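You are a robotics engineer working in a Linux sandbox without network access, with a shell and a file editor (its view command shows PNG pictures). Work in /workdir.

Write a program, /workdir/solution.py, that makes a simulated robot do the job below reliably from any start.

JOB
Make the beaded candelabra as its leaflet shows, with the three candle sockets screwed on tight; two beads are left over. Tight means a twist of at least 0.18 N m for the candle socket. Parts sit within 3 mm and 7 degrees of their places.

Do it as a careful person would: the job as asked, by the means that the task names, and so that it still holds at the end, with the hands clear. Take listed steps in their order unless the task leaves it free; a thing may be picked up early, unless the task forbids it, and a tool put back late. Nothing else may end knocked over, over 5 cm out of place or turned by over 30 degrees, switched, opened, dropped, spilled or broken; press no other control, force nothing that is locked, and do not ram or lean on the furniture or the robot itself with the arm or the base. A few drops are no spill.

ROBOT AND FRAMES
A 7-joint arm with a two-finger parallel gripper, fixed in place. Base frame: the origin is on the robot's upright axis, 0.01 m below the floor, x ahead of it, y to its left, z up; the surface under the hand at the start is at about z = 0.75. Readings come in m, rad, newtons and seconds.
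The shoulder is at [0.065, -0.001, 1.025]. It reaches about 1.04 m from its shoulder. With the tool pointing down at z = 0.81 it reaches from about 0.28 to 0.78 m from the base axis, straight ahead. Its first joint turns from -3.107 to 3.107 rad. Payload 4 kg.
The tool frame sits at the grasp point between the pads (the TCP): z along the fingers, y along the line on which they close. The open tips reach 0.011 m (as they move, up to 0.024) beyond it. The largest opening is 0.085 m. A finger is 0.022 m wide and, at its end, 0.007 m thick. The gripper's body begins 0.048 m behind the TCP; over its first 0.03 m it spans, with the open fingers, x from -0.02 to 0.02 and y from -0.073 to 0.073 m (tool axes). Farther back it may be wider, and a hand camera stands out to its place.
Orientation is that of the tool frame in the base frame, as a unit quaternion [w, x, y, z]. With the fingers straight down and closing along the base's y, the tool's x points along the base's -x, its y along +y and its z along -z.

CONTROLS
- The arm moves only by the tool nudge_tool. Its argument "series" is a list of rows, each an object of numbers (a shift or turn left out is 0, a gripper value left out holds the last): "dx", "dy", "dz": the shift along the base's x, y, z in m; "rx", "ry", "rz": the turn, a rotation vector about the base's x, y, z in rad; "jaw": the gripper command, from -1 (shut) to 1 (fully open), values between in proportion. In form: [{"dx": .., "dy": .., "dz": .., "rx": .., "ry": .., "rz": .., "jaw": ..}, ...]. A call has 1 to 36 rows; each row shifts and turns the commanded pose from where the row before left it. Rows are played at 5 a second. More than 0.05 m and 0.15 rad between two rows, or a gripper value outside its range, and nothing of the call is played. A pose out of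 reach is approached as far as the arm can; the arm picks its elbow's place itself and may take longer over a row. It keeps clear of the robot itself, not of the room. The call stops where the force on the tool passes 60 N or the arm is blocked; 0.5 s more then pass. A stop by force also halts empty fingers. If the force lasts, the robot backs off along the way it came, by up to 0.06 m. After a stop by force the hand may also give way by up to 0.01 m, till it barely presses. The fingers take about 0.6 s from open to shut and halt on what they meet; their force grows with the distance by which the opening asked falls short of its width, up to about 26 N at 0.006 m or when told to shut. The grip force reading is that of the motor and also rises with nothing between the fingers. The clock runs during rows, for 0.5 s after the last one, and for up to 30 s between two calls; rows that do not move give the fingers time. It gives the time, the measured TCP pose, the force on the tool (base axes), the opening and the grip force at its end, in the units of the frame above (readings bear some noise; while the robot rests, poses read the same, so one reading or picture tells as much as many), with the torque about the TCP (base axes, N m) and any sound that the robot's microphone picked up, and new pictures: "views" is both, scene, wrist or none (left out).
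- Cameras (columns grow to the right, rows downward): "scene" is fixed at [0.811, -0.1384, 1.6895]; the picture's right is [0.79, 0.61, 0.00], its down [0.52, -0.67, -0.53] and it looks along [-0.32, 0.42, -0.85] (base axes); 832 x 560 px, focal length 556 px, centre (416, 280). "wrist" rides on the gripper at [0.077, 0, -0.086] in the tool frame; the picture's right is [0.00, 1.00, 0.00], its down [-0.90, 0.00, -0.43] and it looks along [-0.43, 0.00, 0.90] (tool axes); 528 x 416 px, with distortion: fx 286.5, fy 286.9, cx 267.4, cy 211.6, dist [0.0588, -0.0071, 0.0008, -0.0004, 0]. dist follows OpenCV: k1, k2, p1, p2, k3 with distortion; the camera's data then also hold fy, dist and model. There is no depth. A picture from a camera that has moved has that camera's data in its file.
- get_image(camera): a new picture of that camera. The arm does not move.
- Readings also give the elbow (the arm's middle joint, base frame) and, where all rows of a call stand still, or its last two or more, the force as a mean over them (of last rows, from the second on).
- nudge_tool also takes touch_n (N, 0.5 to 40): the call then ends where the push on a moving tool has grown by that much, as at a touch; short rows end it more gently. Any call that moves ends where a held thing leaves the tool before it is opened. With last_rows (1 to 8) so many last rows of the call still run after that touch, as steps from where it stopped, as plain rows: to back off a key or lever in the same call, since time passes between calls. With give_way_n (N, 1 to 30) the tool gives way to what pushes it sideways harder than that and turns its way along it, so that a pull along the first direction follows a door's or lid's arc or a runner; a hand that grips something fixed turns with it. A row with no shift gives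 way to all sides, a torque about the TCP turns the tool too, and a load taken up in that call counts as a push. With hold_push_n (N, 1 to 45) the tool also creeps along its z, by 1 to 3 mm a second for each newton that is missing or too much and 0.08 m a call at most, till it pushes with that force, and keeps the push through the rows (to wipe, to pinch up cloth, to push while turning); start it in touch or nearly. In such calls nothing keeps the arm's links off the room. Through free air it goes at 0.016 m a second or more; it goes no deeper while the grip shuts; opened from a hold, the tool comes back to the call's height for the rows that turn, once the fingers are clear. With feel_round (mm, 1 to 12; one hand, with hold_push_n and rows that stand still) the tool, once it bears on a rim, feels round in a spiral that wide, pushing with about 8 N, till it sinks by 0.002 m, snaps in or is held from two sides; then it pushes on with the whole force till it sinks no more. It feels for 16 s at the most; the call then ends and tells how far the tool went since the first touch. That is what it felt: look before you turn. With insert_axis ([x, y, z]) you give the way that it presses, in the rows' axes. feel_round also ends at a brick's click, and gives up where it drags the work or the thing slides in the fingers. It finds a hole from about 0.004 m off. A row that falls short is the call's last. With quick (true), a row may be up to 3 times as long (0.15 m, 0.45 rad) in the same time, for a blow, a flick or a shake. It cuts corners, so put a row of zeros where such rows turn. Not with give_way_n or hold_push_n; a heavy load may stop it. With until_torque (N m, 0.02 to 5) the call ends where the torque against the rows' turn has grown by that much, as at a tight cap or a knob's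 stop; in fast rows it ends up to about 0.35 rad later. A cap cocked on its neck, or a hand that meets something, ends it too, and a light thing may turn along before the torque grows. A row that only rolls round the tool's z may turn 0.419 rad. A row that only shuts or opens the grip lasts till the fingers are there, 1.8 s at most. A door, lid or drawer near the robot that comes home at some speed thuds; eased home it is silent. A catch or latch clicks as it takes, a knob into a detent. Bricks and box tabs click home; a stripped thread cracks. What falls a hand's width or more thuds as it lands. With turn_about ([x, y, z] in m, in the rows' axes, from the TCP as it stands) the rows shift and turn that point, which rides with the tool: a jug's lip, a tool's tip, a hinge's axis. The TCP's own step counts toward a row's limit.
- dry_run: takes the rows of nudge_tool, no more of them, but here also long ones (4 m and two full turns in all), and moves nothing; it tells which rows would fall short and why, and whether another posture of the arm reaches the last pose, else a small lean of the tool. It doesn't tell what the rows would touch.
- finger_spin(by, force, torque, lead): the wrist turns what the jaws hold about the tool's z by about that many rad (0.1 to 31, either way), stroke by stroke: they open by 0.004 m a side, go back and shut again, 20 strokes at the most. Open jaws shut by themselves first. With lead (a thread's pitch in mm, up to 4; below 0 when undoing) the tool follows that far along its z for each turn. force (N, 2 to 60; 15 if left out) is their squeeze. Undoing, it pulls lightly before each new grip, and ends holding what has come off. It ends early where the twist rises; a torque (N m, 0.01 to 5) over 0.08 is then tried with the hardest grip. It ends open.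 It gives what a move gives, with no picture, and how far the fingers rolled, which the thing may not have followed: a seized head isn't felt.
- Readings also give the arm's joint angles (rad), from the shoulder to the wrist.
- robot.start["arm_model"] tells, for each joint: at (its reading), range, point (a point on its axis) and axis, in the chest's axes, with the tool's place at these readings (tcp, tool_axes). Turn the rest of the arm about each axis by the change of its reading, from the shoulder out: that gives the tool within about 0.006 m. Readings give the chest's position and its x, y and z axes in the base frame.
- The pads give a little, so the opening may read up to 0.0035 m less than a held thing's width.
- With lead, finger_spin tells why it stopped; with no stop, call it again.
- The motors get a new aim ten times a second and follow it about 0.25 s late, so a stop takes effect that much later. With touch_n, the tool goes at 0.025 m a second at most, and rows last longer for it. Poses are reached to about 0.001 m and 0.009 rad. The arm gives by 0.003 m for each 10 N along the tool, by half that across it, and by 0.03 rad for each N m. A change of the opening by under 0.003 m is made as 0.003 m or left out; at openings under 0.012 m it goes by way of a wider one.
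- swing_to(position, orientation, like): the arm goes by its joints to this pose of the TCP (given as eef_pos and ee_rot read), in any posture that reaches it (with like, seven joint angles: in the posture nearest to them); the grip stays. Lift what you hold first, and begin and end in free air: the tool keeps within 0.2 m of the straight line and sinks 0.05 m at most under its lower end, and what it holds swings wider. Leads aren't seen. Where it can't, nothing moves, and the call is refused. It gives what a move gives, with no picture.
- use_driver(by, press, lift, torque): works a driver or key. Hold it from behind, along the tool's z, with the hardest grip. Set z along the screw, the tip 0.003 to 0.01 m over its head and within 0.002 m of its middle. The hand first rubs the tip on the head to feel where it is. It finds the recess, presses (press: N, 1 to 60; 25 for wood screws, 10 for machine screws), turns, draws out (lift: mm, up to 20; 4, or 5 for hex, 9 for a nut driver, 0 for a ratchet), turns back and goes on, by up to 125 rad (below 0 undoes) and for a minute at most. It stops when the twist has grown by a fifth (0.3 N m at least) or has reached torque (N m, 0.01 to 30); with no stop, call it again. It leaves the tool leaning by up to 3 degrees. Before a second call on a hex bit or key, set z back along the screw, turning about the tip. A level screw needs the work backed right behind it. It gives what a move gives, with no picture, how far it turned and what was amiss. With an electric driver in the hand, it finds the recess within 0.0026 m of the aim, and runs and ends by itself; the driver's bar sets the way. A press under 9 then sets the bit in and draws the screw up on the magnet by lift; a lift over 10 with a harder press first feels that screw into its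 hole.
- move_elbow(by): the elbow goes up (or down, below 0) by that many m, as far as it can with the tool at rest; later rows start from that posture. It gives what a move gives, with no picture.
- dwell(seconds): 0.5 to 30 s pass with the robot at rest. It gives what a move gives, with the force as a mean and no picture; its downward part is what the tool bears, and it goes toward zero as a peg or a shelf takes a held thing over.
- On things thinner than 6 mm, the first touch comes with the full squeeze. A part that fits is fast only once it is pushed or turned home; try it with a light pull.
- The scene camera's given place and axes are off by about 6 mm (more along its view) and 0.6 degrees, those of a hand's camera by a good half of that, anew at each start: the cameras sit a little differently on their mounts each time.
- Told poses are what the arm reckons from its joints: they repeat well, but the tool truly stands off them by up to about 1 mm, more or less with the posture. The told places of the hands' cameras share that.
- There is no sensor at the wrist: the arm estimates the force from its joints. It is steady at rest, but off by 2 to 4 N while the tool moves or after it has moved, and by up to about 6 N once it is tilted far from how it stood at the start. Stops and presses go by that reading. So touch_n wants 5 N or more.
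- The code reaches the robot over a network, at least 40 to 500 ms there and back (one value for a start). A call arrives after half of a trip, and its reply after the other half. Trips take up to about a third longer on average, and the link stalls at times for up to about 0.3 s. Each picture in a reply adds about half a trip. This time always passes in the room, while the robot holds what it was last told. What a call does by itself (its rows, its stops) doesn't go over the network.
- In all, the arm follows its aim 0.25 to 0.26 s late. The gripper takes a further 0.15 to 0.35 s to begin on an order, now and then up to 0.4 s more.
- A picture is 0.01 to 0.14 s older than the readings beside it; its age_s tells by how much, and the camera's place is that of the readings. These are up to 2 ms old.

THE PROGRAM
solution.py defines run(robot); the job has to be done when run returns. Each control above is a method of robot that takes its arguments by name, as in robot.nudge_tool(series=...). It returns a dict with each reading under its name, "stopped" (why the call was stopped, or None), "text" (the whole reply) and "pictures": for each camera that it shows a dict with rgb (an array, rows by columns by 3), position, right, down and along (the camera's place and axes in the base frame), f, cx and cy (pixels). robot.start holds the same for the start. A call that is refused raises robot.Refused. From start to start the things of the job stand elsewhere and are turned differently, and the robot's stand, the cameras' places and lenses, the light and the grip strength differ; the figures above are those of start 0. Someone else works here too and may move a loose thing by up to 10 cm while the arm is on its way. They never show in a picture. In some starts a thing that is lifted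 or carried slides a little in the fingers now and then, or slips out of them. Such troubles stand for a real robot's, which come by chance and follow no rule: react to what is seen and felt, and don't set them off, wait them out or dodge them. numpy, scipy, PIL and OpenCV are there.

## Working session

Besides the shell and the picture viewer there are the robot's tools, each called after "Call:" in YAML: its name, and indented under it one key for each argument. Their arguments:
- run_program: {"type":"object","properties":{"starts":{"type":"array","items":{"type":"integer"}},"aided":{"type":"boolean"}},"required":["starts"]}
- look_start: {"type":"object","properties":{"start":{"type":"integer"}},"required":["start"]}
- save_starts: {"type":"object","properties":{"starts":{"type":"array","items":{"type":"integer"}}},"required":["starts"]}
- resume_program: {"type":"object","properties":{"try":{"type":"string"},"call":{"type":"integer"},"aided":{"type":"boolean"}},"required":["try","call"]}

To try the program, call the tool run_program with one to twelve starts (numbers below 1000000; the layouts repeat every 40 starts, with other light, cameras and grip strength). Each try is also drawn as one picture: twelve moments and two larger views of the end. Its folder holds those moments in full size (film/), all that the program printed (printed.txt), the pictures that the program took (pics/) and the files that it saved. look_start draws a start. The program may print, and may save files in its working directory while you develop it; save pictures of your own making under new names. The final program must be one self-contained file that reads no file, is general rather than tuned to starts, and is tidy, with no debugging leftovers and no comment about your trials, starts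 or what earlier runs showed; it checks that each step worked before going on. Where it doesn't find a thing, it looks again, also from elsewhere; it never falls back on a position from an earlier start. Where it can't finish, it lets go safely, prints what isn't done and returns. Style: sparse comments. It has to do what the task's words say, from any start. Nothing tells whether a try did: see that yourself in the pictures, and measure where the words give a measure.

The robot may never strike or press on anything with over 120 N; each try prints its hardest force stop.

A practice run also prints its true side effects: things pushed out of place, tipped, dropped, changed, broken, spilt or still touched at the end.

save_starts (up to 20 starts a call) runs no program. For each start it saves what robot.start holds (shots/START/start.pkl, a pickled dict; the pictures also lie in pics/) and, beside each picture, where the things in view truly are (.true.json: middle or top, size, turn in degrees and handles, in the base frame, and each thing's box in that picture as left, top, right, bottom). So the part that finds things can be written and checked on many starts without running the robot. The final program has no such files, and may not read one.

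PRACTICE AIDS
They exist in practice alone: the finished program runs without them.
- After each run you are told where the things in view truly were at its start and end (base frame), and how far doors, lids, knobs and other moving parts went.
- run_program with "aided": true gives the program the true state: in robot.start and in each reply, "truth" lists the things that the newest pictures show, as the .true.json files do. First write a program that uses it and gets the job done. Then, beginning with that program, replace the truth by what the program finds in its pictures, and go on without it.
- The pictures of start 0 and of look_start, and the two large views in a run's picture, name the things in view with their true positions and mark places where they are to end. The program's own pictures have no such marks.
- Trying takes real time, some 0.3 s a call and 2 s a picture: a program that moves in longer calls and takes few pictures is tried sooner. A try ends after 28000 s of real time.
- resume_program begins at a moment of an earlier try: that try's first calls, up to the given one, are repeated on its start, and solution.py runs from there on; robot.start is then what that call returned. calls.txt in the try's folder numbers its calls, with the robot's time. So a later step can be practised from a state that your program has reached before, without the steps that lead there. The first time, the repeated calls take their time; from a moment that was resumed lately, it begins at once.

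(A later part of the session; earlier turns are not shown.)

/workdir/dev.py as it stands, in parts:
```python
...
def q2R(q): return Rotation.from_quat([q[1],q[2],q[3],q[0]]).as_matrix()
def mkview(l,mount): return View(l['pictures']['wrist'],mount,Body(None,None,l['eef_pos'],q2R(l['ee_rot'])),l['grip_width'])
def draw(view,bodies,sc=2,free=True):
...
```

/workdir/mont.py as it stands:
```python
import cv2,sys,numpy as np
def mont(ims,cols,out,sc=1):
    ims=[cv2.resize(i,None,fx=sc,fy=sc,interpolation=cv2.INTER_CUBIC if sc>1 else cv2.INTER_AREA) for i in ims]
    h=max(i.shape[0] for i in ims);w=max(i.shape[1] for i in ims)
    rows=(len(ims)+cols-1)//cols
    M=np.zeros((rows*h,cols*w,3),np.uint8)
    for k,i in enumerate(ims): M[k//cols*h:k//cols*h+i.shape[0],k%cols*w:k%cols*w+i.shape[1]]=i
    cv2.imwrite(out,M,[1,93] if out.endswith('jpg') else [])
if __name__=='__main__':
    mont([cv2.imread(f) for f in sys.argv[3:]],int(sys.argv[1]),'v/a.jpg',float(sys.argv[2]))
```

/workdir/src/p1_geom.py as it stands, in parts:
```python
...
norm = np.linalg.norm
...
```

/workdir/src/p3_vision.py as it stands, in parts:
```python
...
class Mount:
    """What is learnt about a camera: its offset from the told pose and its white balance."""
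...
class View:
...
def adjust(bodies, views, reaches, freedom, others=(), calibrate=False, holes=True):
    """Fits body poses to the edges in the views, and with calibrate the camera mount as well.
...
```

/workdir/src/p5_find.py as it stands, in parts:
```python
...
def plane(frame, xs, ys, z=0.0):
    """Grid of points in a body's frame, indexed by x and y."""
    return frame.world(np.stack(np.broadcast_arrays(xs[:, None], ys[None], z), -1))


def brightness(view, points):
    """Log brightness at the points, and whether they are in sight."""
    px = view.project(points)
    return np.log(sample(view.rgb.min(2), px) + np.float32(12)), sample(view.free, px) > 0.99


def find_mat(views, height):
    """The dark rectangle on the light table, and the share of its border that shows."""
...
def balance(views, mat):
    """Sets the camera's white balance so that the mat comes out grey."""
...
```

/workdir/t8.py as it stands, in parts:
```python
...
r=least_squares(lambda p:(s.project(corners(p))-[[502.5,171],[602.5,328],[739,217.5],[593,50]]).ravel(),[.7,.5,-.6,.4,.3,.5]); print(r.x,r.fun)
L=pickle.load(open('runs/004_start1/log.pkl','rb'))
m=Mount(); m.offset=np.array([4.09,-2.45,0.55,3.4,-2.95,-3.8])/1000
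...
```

Call:
run_program:
  starts: [0,16,32]
  aided: true

```text
start 0: the program ran to its end; ended at 44 s after 13 calls; force stops 0; side effects: none; picture: runs/009_start0/film.png
truly, at the start (base frame, m): teal saucer bead middle [0.297, 0.577, 0.768], turned -40.0 degrees; pink ball bead middle [0.464, 0.54, 0.776], turned -40.0 degrees; cream barrel bead middle [0.185, 0.452, 0.779], turned 152.0 degrees; drip pan middle [0.664, 0.398, 0.766], turned -11.0 degrees; purple barrel bead middle [0.236, 0.49, 0.779], turned 157.0 degrees; cream saucer bead middle [0.255, 0.409, 0.768], turned -40.0 degrees; teal ball bead middle [0.406, 0.586, 0.776], turned -40.0 degrees; pink saucer bead middle [0.356, 0.53, 0.768], turned -40.0 degrees; cream ball bead middle [0.414, 0.507, 0.776], turned -128.0 degrees; drip pan middle [0.7, 0.041, 0.766], turned -97.0 degrees; teal saucer bead middle [0.306, 0.467, 0.768], turned -40.0 degrees; pink ball bead middle [0.343, 0.613, 0.776], turned 176.0 degrees; cream barrel bead middle [0.315, 0.363, 0.779], turned -40.0 degrees; drip pan middle [0.637, 0.133, 0.766], turned -132.0 degrees; candle socket middle [0.849, 0.257, 0.774], turned -139.0 degrees; candle socket middle [0.531, 0.21, 0.774], turned 40.0 degrees
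truly, at the end (base frame, m): teal saucer bead middle [0.297, 0.577, 0.768], turned -40.0 degrees; cream barrel bead middle [0.185, 0.452, 0.779], turned 152.0 degrees; drip pan middle [0.664, 0.398, 0.766], turned -11.0 degrees; purple barrel bead middle [0.236, 0.49, 0.779], turned 157.0 degrees; cream saucer bead middle [0.255, 0.409, 0.768], turned -40.0 degrees; pink saucer bead middle [0.356, 0.53, 0.768], turned -40.0 degrees; cream ball bead middle [0.414, 0.507, 0.776], turned -128.0 degrees; drip pan middle [0.7, 0.041, 0.766], turned -97.0 degrees; teal saucer bead middle [0.306, 0.467, 0.768], turned -40.0 degrees; cream barrel bead middle [0.315, 0.363, 0.779], turned -40.0 degrees; drip pan middle [0.637, 0.133, 0.766], turned -132.0 degrees; candle socket middle [0.849, 0.257, 0.774], turned -139.0 degrees; candle socket middle [0.531, 0.21, 0.774], turned 40.0 degrees; candle socket middle [0.737, 0.141, 0.774], turned 37.0 degrees; candelabra base middle [0.558, 0.368, 0.847], turned -40.0 degrees; grey project board middle [0.53, 0.333, 0.755], turned -40.0 degrees

start 16: the program ran to its end; ended at 49 s after 13 calls; force stops 0; side effects: none; picture: runs/009_start16/film.png
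truly, at the start (base frame, m): teal saucer bead middle [0.164, 0.639, 0.749], turned -42.0 degrees; pink ball bead middle [0.33, 0.597, 0.756], turned -42.0 degrees; cream barrel bead middle [0.092, 0.519, 0.759], turned -129.0 degrees; drip pan middle [0.576, 0.319, 0.746], turned -76.0 degrees; purple barrel bead middle [0.114, 0.582, 0.759], turned -42.0 degrees; cream saucer bead middle [0.129, 0.467, 0.749], turned -41.0 degrees; teal ball bead middle [0.273, 0.645, 0.756], turned -42.0 degrees; pink saucer bead middle [0.221, 0.591, 0.749], turned -42.0 degrees; cream ball bead middle [0.278, 0.538, 0.756], turned -42.0 degrees; drip pan middle [0.537, 0.063, 0.746], turned 102.0 degrees; teal saucer bead middle [0.169, 0.53, 0.749], turned -42.0 degrees; pink ball bead middle [0.174, 0.741, 0.747], turned 78.0 degrees; cream barrel bead middle [0.174, 0.425, 0.759], turned -42.0 degrees; drip pan middle [0.312, 0.291, 0.746], turned 90.0 degrees; candle socket middle [0.538, 0.221, 0.754], turned 78.0 degrees; candle socket middle [0.393, 0.263, 0.754], turned 101.0 degrees
truly, at the end (base frame, m): teal saucer bead middle [0.164, 0.639, 0.749], turned -42.0 degrees; pink ball bead middle [0.33, 0.597, 0.756], turned -42.0 degrees; cream barrel bead middle [0.092, 0.519, 0.759], turned -129.0 degrees; drip pan middle [0.576, 0.319, 0.746], turned -76.0 degrees; purple barrel bead middle [0.114, 0.582, 0.759], turned -42.0 degrees; cream saucer bead middle [0.129, 0.467, 0.749], turned -41.0 degrees; teal ball bead middle [0.273, 0.645, 0.756], turned -42.0 degrees; pink saucer bead middle [0.221, 0.591, 0.749], turned -42.0 degrees; cream ball bead middle [0.278, 0.538, 0.756], turned -42.0 degrees; drip pan middle [0.537, 0.063, 0.746], turned 102.0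 degrees; teal saucer bead middle [0.169, 0.53, 0.749], turned -42.0 degrees; pink ball bead middle [0.174, 0.741, 0.747], turned 78.0 degrees; cream barrel bead middle [0.174, 0.425, 0.759], turned -42.0 degrees; drip pan middle [0.312, 0.291, 0.746], turned 90.0 degrees; candle socket middle [0.538, 0.221, 0.754], turned 78.0 degrees; candle socket middle [0.393, 0.263, 0.754], turned 101.0 degrees

start 32: the program ran to its end; ended at 45 s after 13 calls; force stops 0; side effects: none; picture: runs/009_start32/film.png
truly, at the start (base frame, m): teal saucer bead middle [0.257, 0.514, 0.754], turned -51.0 degrees; pink ball bead middle [0.414, 0.445, 0.761], turned -51.0 degrees; cream barrel bead middle [0.084, 0.448, 0.748], turned -4.0 degrees; drip pan middle [0.605, 0.08, 0.751], turned -121.0 degrees; purple barrel bead middle [0.198, 0.465, 0.764], turned -51.0 degrees; cream saucer bead middle [0.154, 0.38, 0.754], turned -135.0 degrees; teal ball bead middle [0.365, 0.501, 0.761], turned -51.0 degrees; pink saucer bead middle [0.311, 0.468, 0.754], turned -159.0 degrees; cream ball bead middle [0.353, 0.396, 0.761], turned -51.0 degrees; drip pan middle [0.731, -0.002, 0.751], turned 100.0 degrees; teal saucer bead middle [0.244, 0.404, 0.754], turned -51.0 degrees; pink ball bead middle [0.293, 0.558, 0.761], turned 38.0 degrees; cream barrel bead middle [0.234, 0.276, 0.764], turned 170.0 degrees; drip pan middle [0.365, 0.093, 0.751], turned 70.0 degrees; candle socket middle [0.569, 0.307, 0.759], turned -46.0 degrees; candle socket middle [0.554, 0.022, 0.759], turned -115.0 degrees
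truly, at the end (base frame, m): teal saucer bead middle [0.257, 0.514, 0.754], turned -51.0 degrees; pink ball bead middle [0.414, 0.445, 0.761], turned -51.0 degrees; cream barrel bead middle [0.084, 0.448, 0.748], turned -4.0 degrees; drip pan middle [0.605, 0.08, 0.751], turned -121.0 degrees; purple barrel bead middle [0.198, 0.465, 0.764], turned -51.0 degrees; cream saucer bead middle [0.154, 0.38, 0.754], turned -135.0 degrees; teal ball bead middle [0.365, 0.501, 0.761], turned -51.0 degrees; pink saucer bead middle [0.311, 0.468, 0.754], turned -159.0 degrees; cream ball bead middle [0.353, 0.396, 0.761], turned -51.0 degrees; drip pan middle [0.731, -0.002, 0.751], turned 100.0 degrees; teal saucer bead middle [0.244, 0.404, 0.754], turned -51.0 degrees; pink ball bead middle [0.293, 0.558, 0.761], turned 38.0 degrees; cream barrel bead middle [0.234, 0.276, 0.764], turned 170.0 degrees; drip pan middle [0.365, 0.093, 0.751], turned 70.0 degrees; candle socket middle [0.569, 0.307, 0.759], turned -46.0 degrees; candle socket middle [0.554, 0.022, 0.759], turned -115.0 degrees
```

```bash
cd /workdir; ls runs; cut -c1-220 runs/009*/printed.txt
```

```text
003_start1
004_start1
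005_start1
006_start1
007_start1
008_start1
009_start0
009_start16
009_start32
  #1 nudge 2  t=2.8 p=[0.1115, 0.413, 1.12] F=[-0.5, 1.2, -1.7] w=0.0852   real=1.3
  #2 swing 0  t=11.3 p=[0.3567, 0.4725, 1.1107] F=[-0.5, 0.7, -3.2] w=0.0852   real=4.1
  #3 nudge 3 {'views': 'wrist'} t=12.5 p=[0.3573, 0.4727, 1.0491] F=[-0.2, 0.7, -0.7] w=0.0852   real=1.3
[1.281, 0.265, 0.058, 1.782, 0.712, 0.646, -1.171] [ 1.2424  0.2681  0.      1.778   0.7408  0.6644 -1.1984]
  #4 nudge 6 {'views': 'wrist'} t=14.9 p=[0.5284, 0.3344, 1.0497] F=[-0.1, 0.9, -2.4] w=0.0852   real=1.7
[-0.173, 0.394, -0.89, 1.763, 0.227, 0.454, 0.145] [ 0.482   0.2587  0.      1.791  -0.5617  0.5006  0.8238]
  #5 nudge 6 {'views': 'wrist'} t=17.4 p=[0.7147, 0.184, 1.0496] F=[0.5, 1.1, -3.2] w=0.0852   real=1.7
[-0.422, 0.901, -1.075, 1.068, 0.258, 1.028, 0.833] [ 0.0035  0.6781  0.      1.1036 -0.7019  1.1317  1.3709]
  #6 nudge 18 {'views': 'wrist'} t=22.4 p=[0.7933, 0.1198, 0.9891] F=[-0.7, 0.6, -1.9] w=0.0852   real=2.9
[0.197, 0.794, -0.192, 1.009, 0.552, 0.944, -0.845] [ 0.2852  0.7806  0.      1.0145  0.3794  0.9126 -0.7627]
  #7 nudge 8 {'views': 'wrist'} t=24.6 p=[0.7132, 0.1684, 0.9694] F=[-0.1, -0.3, -2.0] w=0.0852   real=1.6
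[0.243, 0.976, -0.202, 0.559, 0.262, 1.576, -1.157] [ 0.2934  0.9611  0.      0.5712  0.0892  1.5642 -1.1019]
  #8 nudge 7 {'views': 'wrist'} t=26.7 p=[0.6268, 0.2169, 0.9694] F=[0.4, 0.0, -1.0] w=0.0852   real=1.6
[0.298, 0.784, -0.161, 0.941, 0.117, 1.421, -1.937] [ 0.3655  0.7761  0.      0.9404 -0.      1.4251 -1.8753]
  #9 nudge 20 {'views': 'wrist'} t=31.3 p=[0.5659, 0.3798, 0.9695] F=[-0.5, 1.0, -0.7] w=0.0852   real=2.8
[0.293, 0.798, -0.719, 1.103, 0.506, 1.208, -0.045] [ 0.6194  0.6922  0.      1.1211 -0.0586  1.1361  0.2903]
  #10 nudge 14 {'views': 'wrist'} t=34.7 p=[0.372, 0.4589, 0.9693] F=[0.9, 1.6, -1.1] w=0.0852   real=2.4
[0.796, 0.667, -0.34, 1.192, 0.216, 1.314, -1.805] [ 0.9739  0.6442  0.      1.1898 -0.      1.3076 -1.6538]
  #11 nudge 13 {'views': 'wrist'} t=37.9 p=[0.3456, 0.5066, 0.9092] F=[0.4, 1.5, 0.1] w=0.0852   real=2.1
[0.719, 0.787, -0.67, 1.304, 0.541, 1.127, -0.546] [ 1.066   0.6866  0.      1.3186  0.0203  1.038  -0.1853]
  #12 nudge 14 {'views': 'wrist'} t=41.4 p=[0.3411, 0.4839, 0.9095] F=[0.6, 0.9, -0.2] w=0.0852   real=2.3
[0.576, 0.939, -1.049, 1.257, 0.798, 1.374, 1.018] [ 1.045   0.7056  0.      1.2764 -0.      1.1596  1.5451]
  #13 nudge 10 {'views': 'wrist'} t=44.1 p=[0.5893, 0.2821, 0.9791] F=[-0.2, 0.3, -0.2] w=0.0852   real=1.8
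[0.127, 0.948, -1.051, 0.923, 0.78, 1.602, 1.396] [0.4915 0.7594 0.     0.9406 0.     1.4416 1.7986]
real time 30
                                                                                                                                                                                                                            
  #1 nudge 2  t=2.9 p=[0.2137, 0.4066, 1.1202] F=[-1.8, -0.5, 0.0] w=0.0853   real=1.4
  #2 swing 0  t=13.4 p=[0.207, 0.5349, 1.1095] F=[1.5, -1.1, 1.1] w=0.0853   real=5.3
  #3 nudge 3 {'views': 'wrist'} t=14.8 p=[0.207, 0.5344, 1.05] F=[0.9, -1.9, 1.7] w=0.0853   real=1.6
[1.637, 0.379, 0.007, 1.613, 0.775, 0.983, -1.538] [ 1.637   0.379   0.      1.615   0.7843  0.9832 -1.5458]
  #4 nudge 6 {'views': 'wrist'} t=17.6 p=[0.3703, 0.3874, 1.0506] F=[2.3, -0.7, 1.2] w=0.0853   real=1.9
[0.735, 0.068, -0.206, 2.025, 0.218, 0.361, -0.279] [ 0.9344  0.0618  0.      2.0361  0.1817  0.3513 -0.2448]
  #5 nudge 6 {'views': 'wrist'} t=20.6 p=[0.5488, 0.2269, 1.0503] F=[1.7, -0.3, -0.2] w=0.0853   real=1.9
[-0.485, 0.407, -0.846, 1.733, -0.332, 0.661, 1.052] [ 0.1267  0.286   0.      1.7529 -0.7969  0.8307  1.4347]
  #6 nudge 18 {'views': 'wrist'} t=25.2 p=[0.6239, 0.1608, 0.9904] F=[-0.8, -1.1, 0.3] w=0.0853   real=2.8
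[0.611, 0.464, 0.19, 1.593, 0.456, 0.752, -1.11] [ 0.4859  0.4631  0.      1.596   0.5859  0.788  -1.2063]
  #7 nudge 8 {'views': 'wrist'} t=27.7 p=[0.5855, 0.2229, 0.97] F=[1.3, -0.8, 0.6] w=0.0853   real=1.8
[0.508, 0.658, 0.115, 1.171, 0.021, 1.286, -1.286] [ 0.4527  0.6563  0.      1.1727  0.1007  1.2885 -1.3419]
  #8 nudge 7 {'views': 'wrist'} t=30.0 p=[0.463, 0.2654, 0.9707] F=[-0.8, -0.4, 1.0] w=0.0853   real=1.7
[0.738, 0.473, 0.243, 1.496, -0.117, 1.183, -2.049] [ 0.583   0.4706  0.      1.4932  0.      1.1777 -2.1453]
  #9 nudge 20 {'views': 'wrist'} t=35.0 p=[0.4115, 0.4334, 0.9709] F=[0.1, -0.1, 0.9] w=0.0853   real=2.9
[0.684, 0.541, -0.337, 1.429, 0.225, 1.011, -0.229] [ 0.8958  0.5068  0.      1.4538  0.0139  0.9814 -0.0646]
  #10 nudge 14 {'views': 'wrist'} t=38.8 p=[0.2231, 0.5229, 0.97] F=[2.5, -1.0, 0.1] w=0.0853   real=2.5
[1.285, 0.621, 0.028, 1.232, -0.012, 1.286, -1.998] [ 1.2701  0.619   0.      1.2359 -0.      1.2867 -2.0023]
  #11 nudge 13 {'views': 'wrist'} t=42.3 p=[0.1992, 0.5703, 0.9107] F=[0.7, 1.0, -0.3] w=0.0853   real=2.2
[1.178, 0.737, -0.337, 1.269, 0.312, 1.101, -0.724] [ 1.3595  0.703   0.      1.287   0.0569  1.0656 -0.5472]
  #12 nudge 14 {'views': 'wrist'} t=46.1 p=[0.1927, 0.5486, 0.911] F=[0.1, -0.7, 0.1] w=0.0853   real=2.4
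[0.963, 0.845, -0.775, 1.239, 0.581, 1.281, 0.803] [ 1.3345  0.712   0.      1.264  -0.      1.1656  1.2032]
  #13 nudge 10 {'views': 'wrist'} t=49.2 p=[0.4313, 0.3342, 0.9806] F=[1.9, -0.3, 0.7] w=0.0853   real=2.0
[0.293, 0.623, -0.771, 1.382, 0.435, 1.311, 1.148] [ 0.7347  0.5003  0.      1.4096 -0.      1.2316  1.503 ]
real time 33
                                                                                                                                                                                                                            
  #1 nudge 4  t=3.3 p=[0.3168, 0.3333, 1.1202] F=[3.7, 1.2, -3.0] w=0.0851   real=1.6
  #2 swing 0  t=14.6 p=[0.2952, 0.3981, 1.11] F=[2.3, 1.8, -2.6] w=0.0851   real=5.8
  #3 nudge 3 {'views': 'wrist'} t=16.0 p=[0.2949, 0.399, 1.0496] F=[1.9, 0.8, -1.3] w=0.0851   real=1.3
[1.457, 0.15, 0.031, 1.936, 0.833, 0.883, -1.588] [ 1.432   0.1499  0.      1.9328  0.8313  0.8909 -1.5887]
  #4 nudge 6 {'views': 'wrist'} t=18.5 p=[0.4332, 0.2276, 1.0497] F=[1.5, -0.7, -1.3] w=0.0851   real=1.7
[1.74, -0.262, 1.096, 2.201, 0.443, 0.379, -0.253] [ 0.4364 -0.0731  0.      2.169  -0.4205  0.3916  0.5803]
  #5 nudge 6 {'views': 'wrist'} t=21.3 p=[0.5844, 0.0415, 1.0506] F=[1.8, 0.9, -3.7] w=0.0851   real=1.8
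[1.991, -0.899, 1.503, 1.705, 0.593, 0.894, 0.469] [-0.2853  0.3362  0.      1.679  -0.7935  1.0111  1.6145]
  #6 nudge 18 {'views': 'wrist'} t=26.5 p=[0.6477, -0.0368, 0.9902] F=[3.3, 1.4, 0.5] w=0.0851   real=4.0
[2.717, -0.503, 2.442, 1.674, 0.946, 0.82, -1.251] [ 0.097   0.4287  0.      1.6521  0.5135  0.6625 -0.9617]
  #7 nudge 8 {'views': 'wrist'} t=28.9 p=[0.6184, 0.0313, 0.9699] F=[1.1, -1.1, -1.5] w=0.0851   real=1.7
[2.827, -0.709, 2.403, 1.264, 0.572, 1.326, -1.457] [ 0.1038  0.6198  0.      1.2388  0.0953  1.241  -1.1521]
  #8 nudge 7 {'views': 'wrist'} t=31.1 p=[0.5037, 0.092, 0.9704] F=[3.4, 1.9, -1.0] w=0.0851   real=1.6
[2.787, -0.501, 2.363, 1.611, 0.377, 1.187, -2.232] [ 0.204   0.4114  0.      1.5885 -0.      1.1416 -1.9233]
  #9 nudge 20 {'views': 'wrist'} t=35.9 p=[0.4794, 0.2649, 0.9695] F=[3.4, -1.4, -2.3] w=0.0851   real=2.8
[2.861, -0.745, 1.765, 1.696, 0.867, 1.178, -0.595] [ 0.5464  0.3788  0.      1.6616 -0.0339  0.9032  0.1526]
  #10 nudge 14 {'views': 'wrist'} t=38.2 p=[0.3968, 0.3214, 0.9701] F=[4.0, 0.1, -0.1] w=0.0851  {'out of reach, approached as far as the arm can': 'row 7 (row 7: joint 1 at its end (1 is at the shoulder); short by 0.013
[3.058, -0.812, 1.653, 1.696, 0.901, 1.349, -1.621] [ 0.9964  0.4156  0.      1.5819 -0.      1.1441 -1.8858]
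  #11 nudge 7 {'views': 'wrist'} t=39.2 p=[0.396, 0.3216, 0.9696] F=[2.9, -1.6, -1.3] w=0.0851  {'out of reach, approached as far as the arm can': 'row 1 (row 1: joint 1 at its end (1 is at the shoulder); short by 0.027 
[3.058, -0.841, 1.614, 1.7, 0.934, 1.379, -1.642] [ 1.1064  0.5036  0.      1.6585  0.0531  0.889  -0.4573]
  #12 nudge 20 {'views': 'wrist'} t=40.3 p=[0.396, 0.322, 0.9695] F=[2.4, -2.5, -0.7] w=0.0851  {'out of reach, approached as far as the arm can': 'row 1 (row 1: joint 1 at its end (1 is at the shoulder); short by 0.008 
[3.06, -0.803, 1.665, 1.7, 0.892, 1.337, -1.588] [ 1.0774  0.5135  0.      1.635  -0.      0.9931  1.3033]
  #13 nudge 19 {'views': 'wrist'} t=44.9 p=[0.484, 0.1657, 0.9806] F=[-0.2, 1.1, -2.0] w=0.0851   real=2.6
[2.744, -1.068, 1.37, 1.59, 1.056, 1.737, 0.794] [ 0.3717  0.4039  0.      1.5657 -0.      1.172   1.7089]
real time 32
                                                                                                                                                                                                                            
```

```bash
cd /workdir && python3 mont.py 4 0.85 $(ls runs/009_start0/pics/*wrist.png | tail -11) $(ls runs/009_start32/pics/*wrist.png | sed -n 2p)
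```

```text
(no output)
```

View /workdir/v/a.jpg

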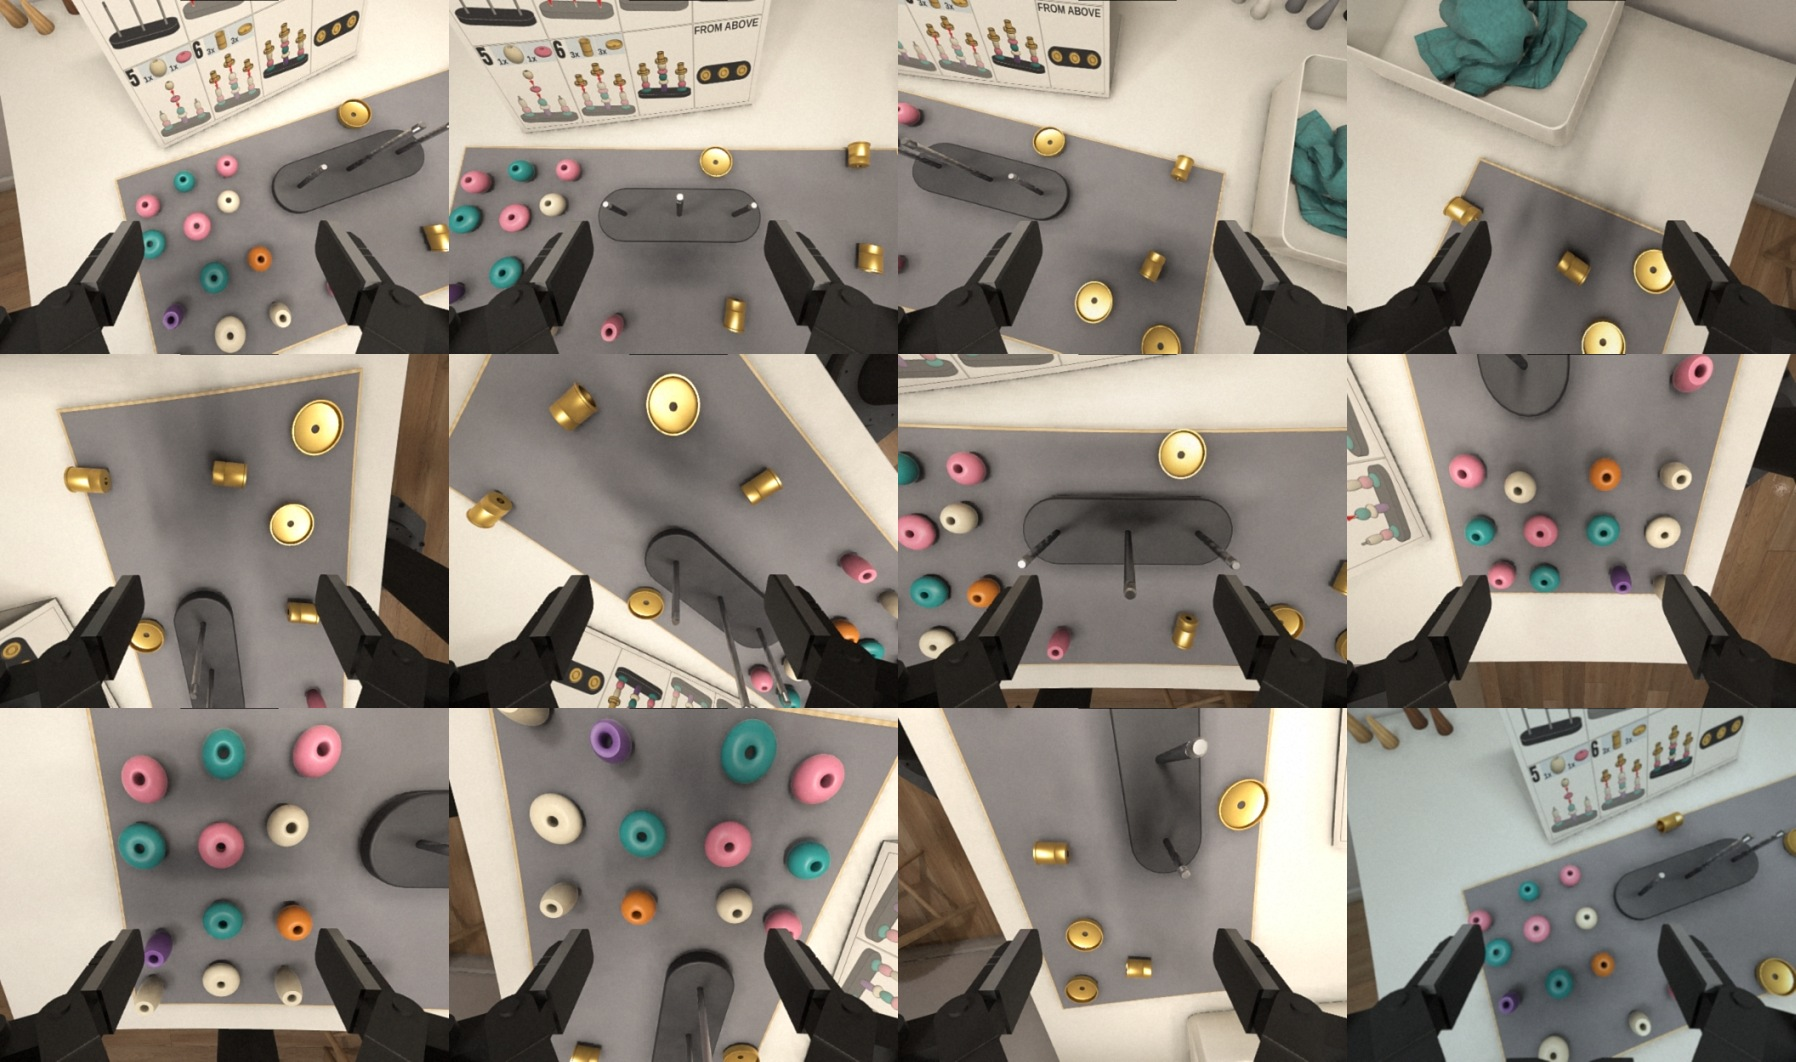

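```bash
cd /workdir && cat > t3.py <<'EOF'
from dev import *
import sys
def load(d):
    L=pickle.load(open(d+'/log.pkl','rb')); m=Mount()
    return L[0][2],[mkview(l,m) for _,_,l in L if isinstance(l,dict) and l.get('pictures')]
def edge_field(views, points, blur):
    total,count=0,0.01
    for view in views:
        light,seen=brightness(view,points)
        slope=np.array(np.gradient(ndimage.gaussian_filter(light,blur)))
        seen=ndimage.binary_erosion(seen,iterations=2)
        total=total+seen*slope/(norm(slope,axis=0)+0.02); count=count+seen
    return total/np.maximum(count,2)
if __name__=='__main__':
  ims=[]
  for d in sorted(glob.glob('runs/009*')):
    st,V=load(d); S=View(st['pictures']['scene'],Mount())
    mat,sc=find_mat([S,V[0]],.75); balance(V,mat)
    adjust([mat],V,[16,8,4,3],[.02,.02,.02,1e-6,1e-6,.05]); print(mat.pos)
    row=[]
    for z in (0.05,0.06,0.065,0.07,0.075,0.08):
        P=plane(mat,np.arange(.35,.72,.0015),np.arange(0,.42,.0015),z)
        f=edge_field(V,P,.7); ims.append(cv2.cvtColor(np.clip(norm(f,axis=0)*400,0,255).astype('u1'),8))
  mont(ims,6,'v/a.jpg',1.1)
EOF
python3 t3.py
```

```text
[0.5296 0.3327 0.7595]
[0.3894 0.3867 0.7364]
[0.4401 0.2303 0.7454]
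```

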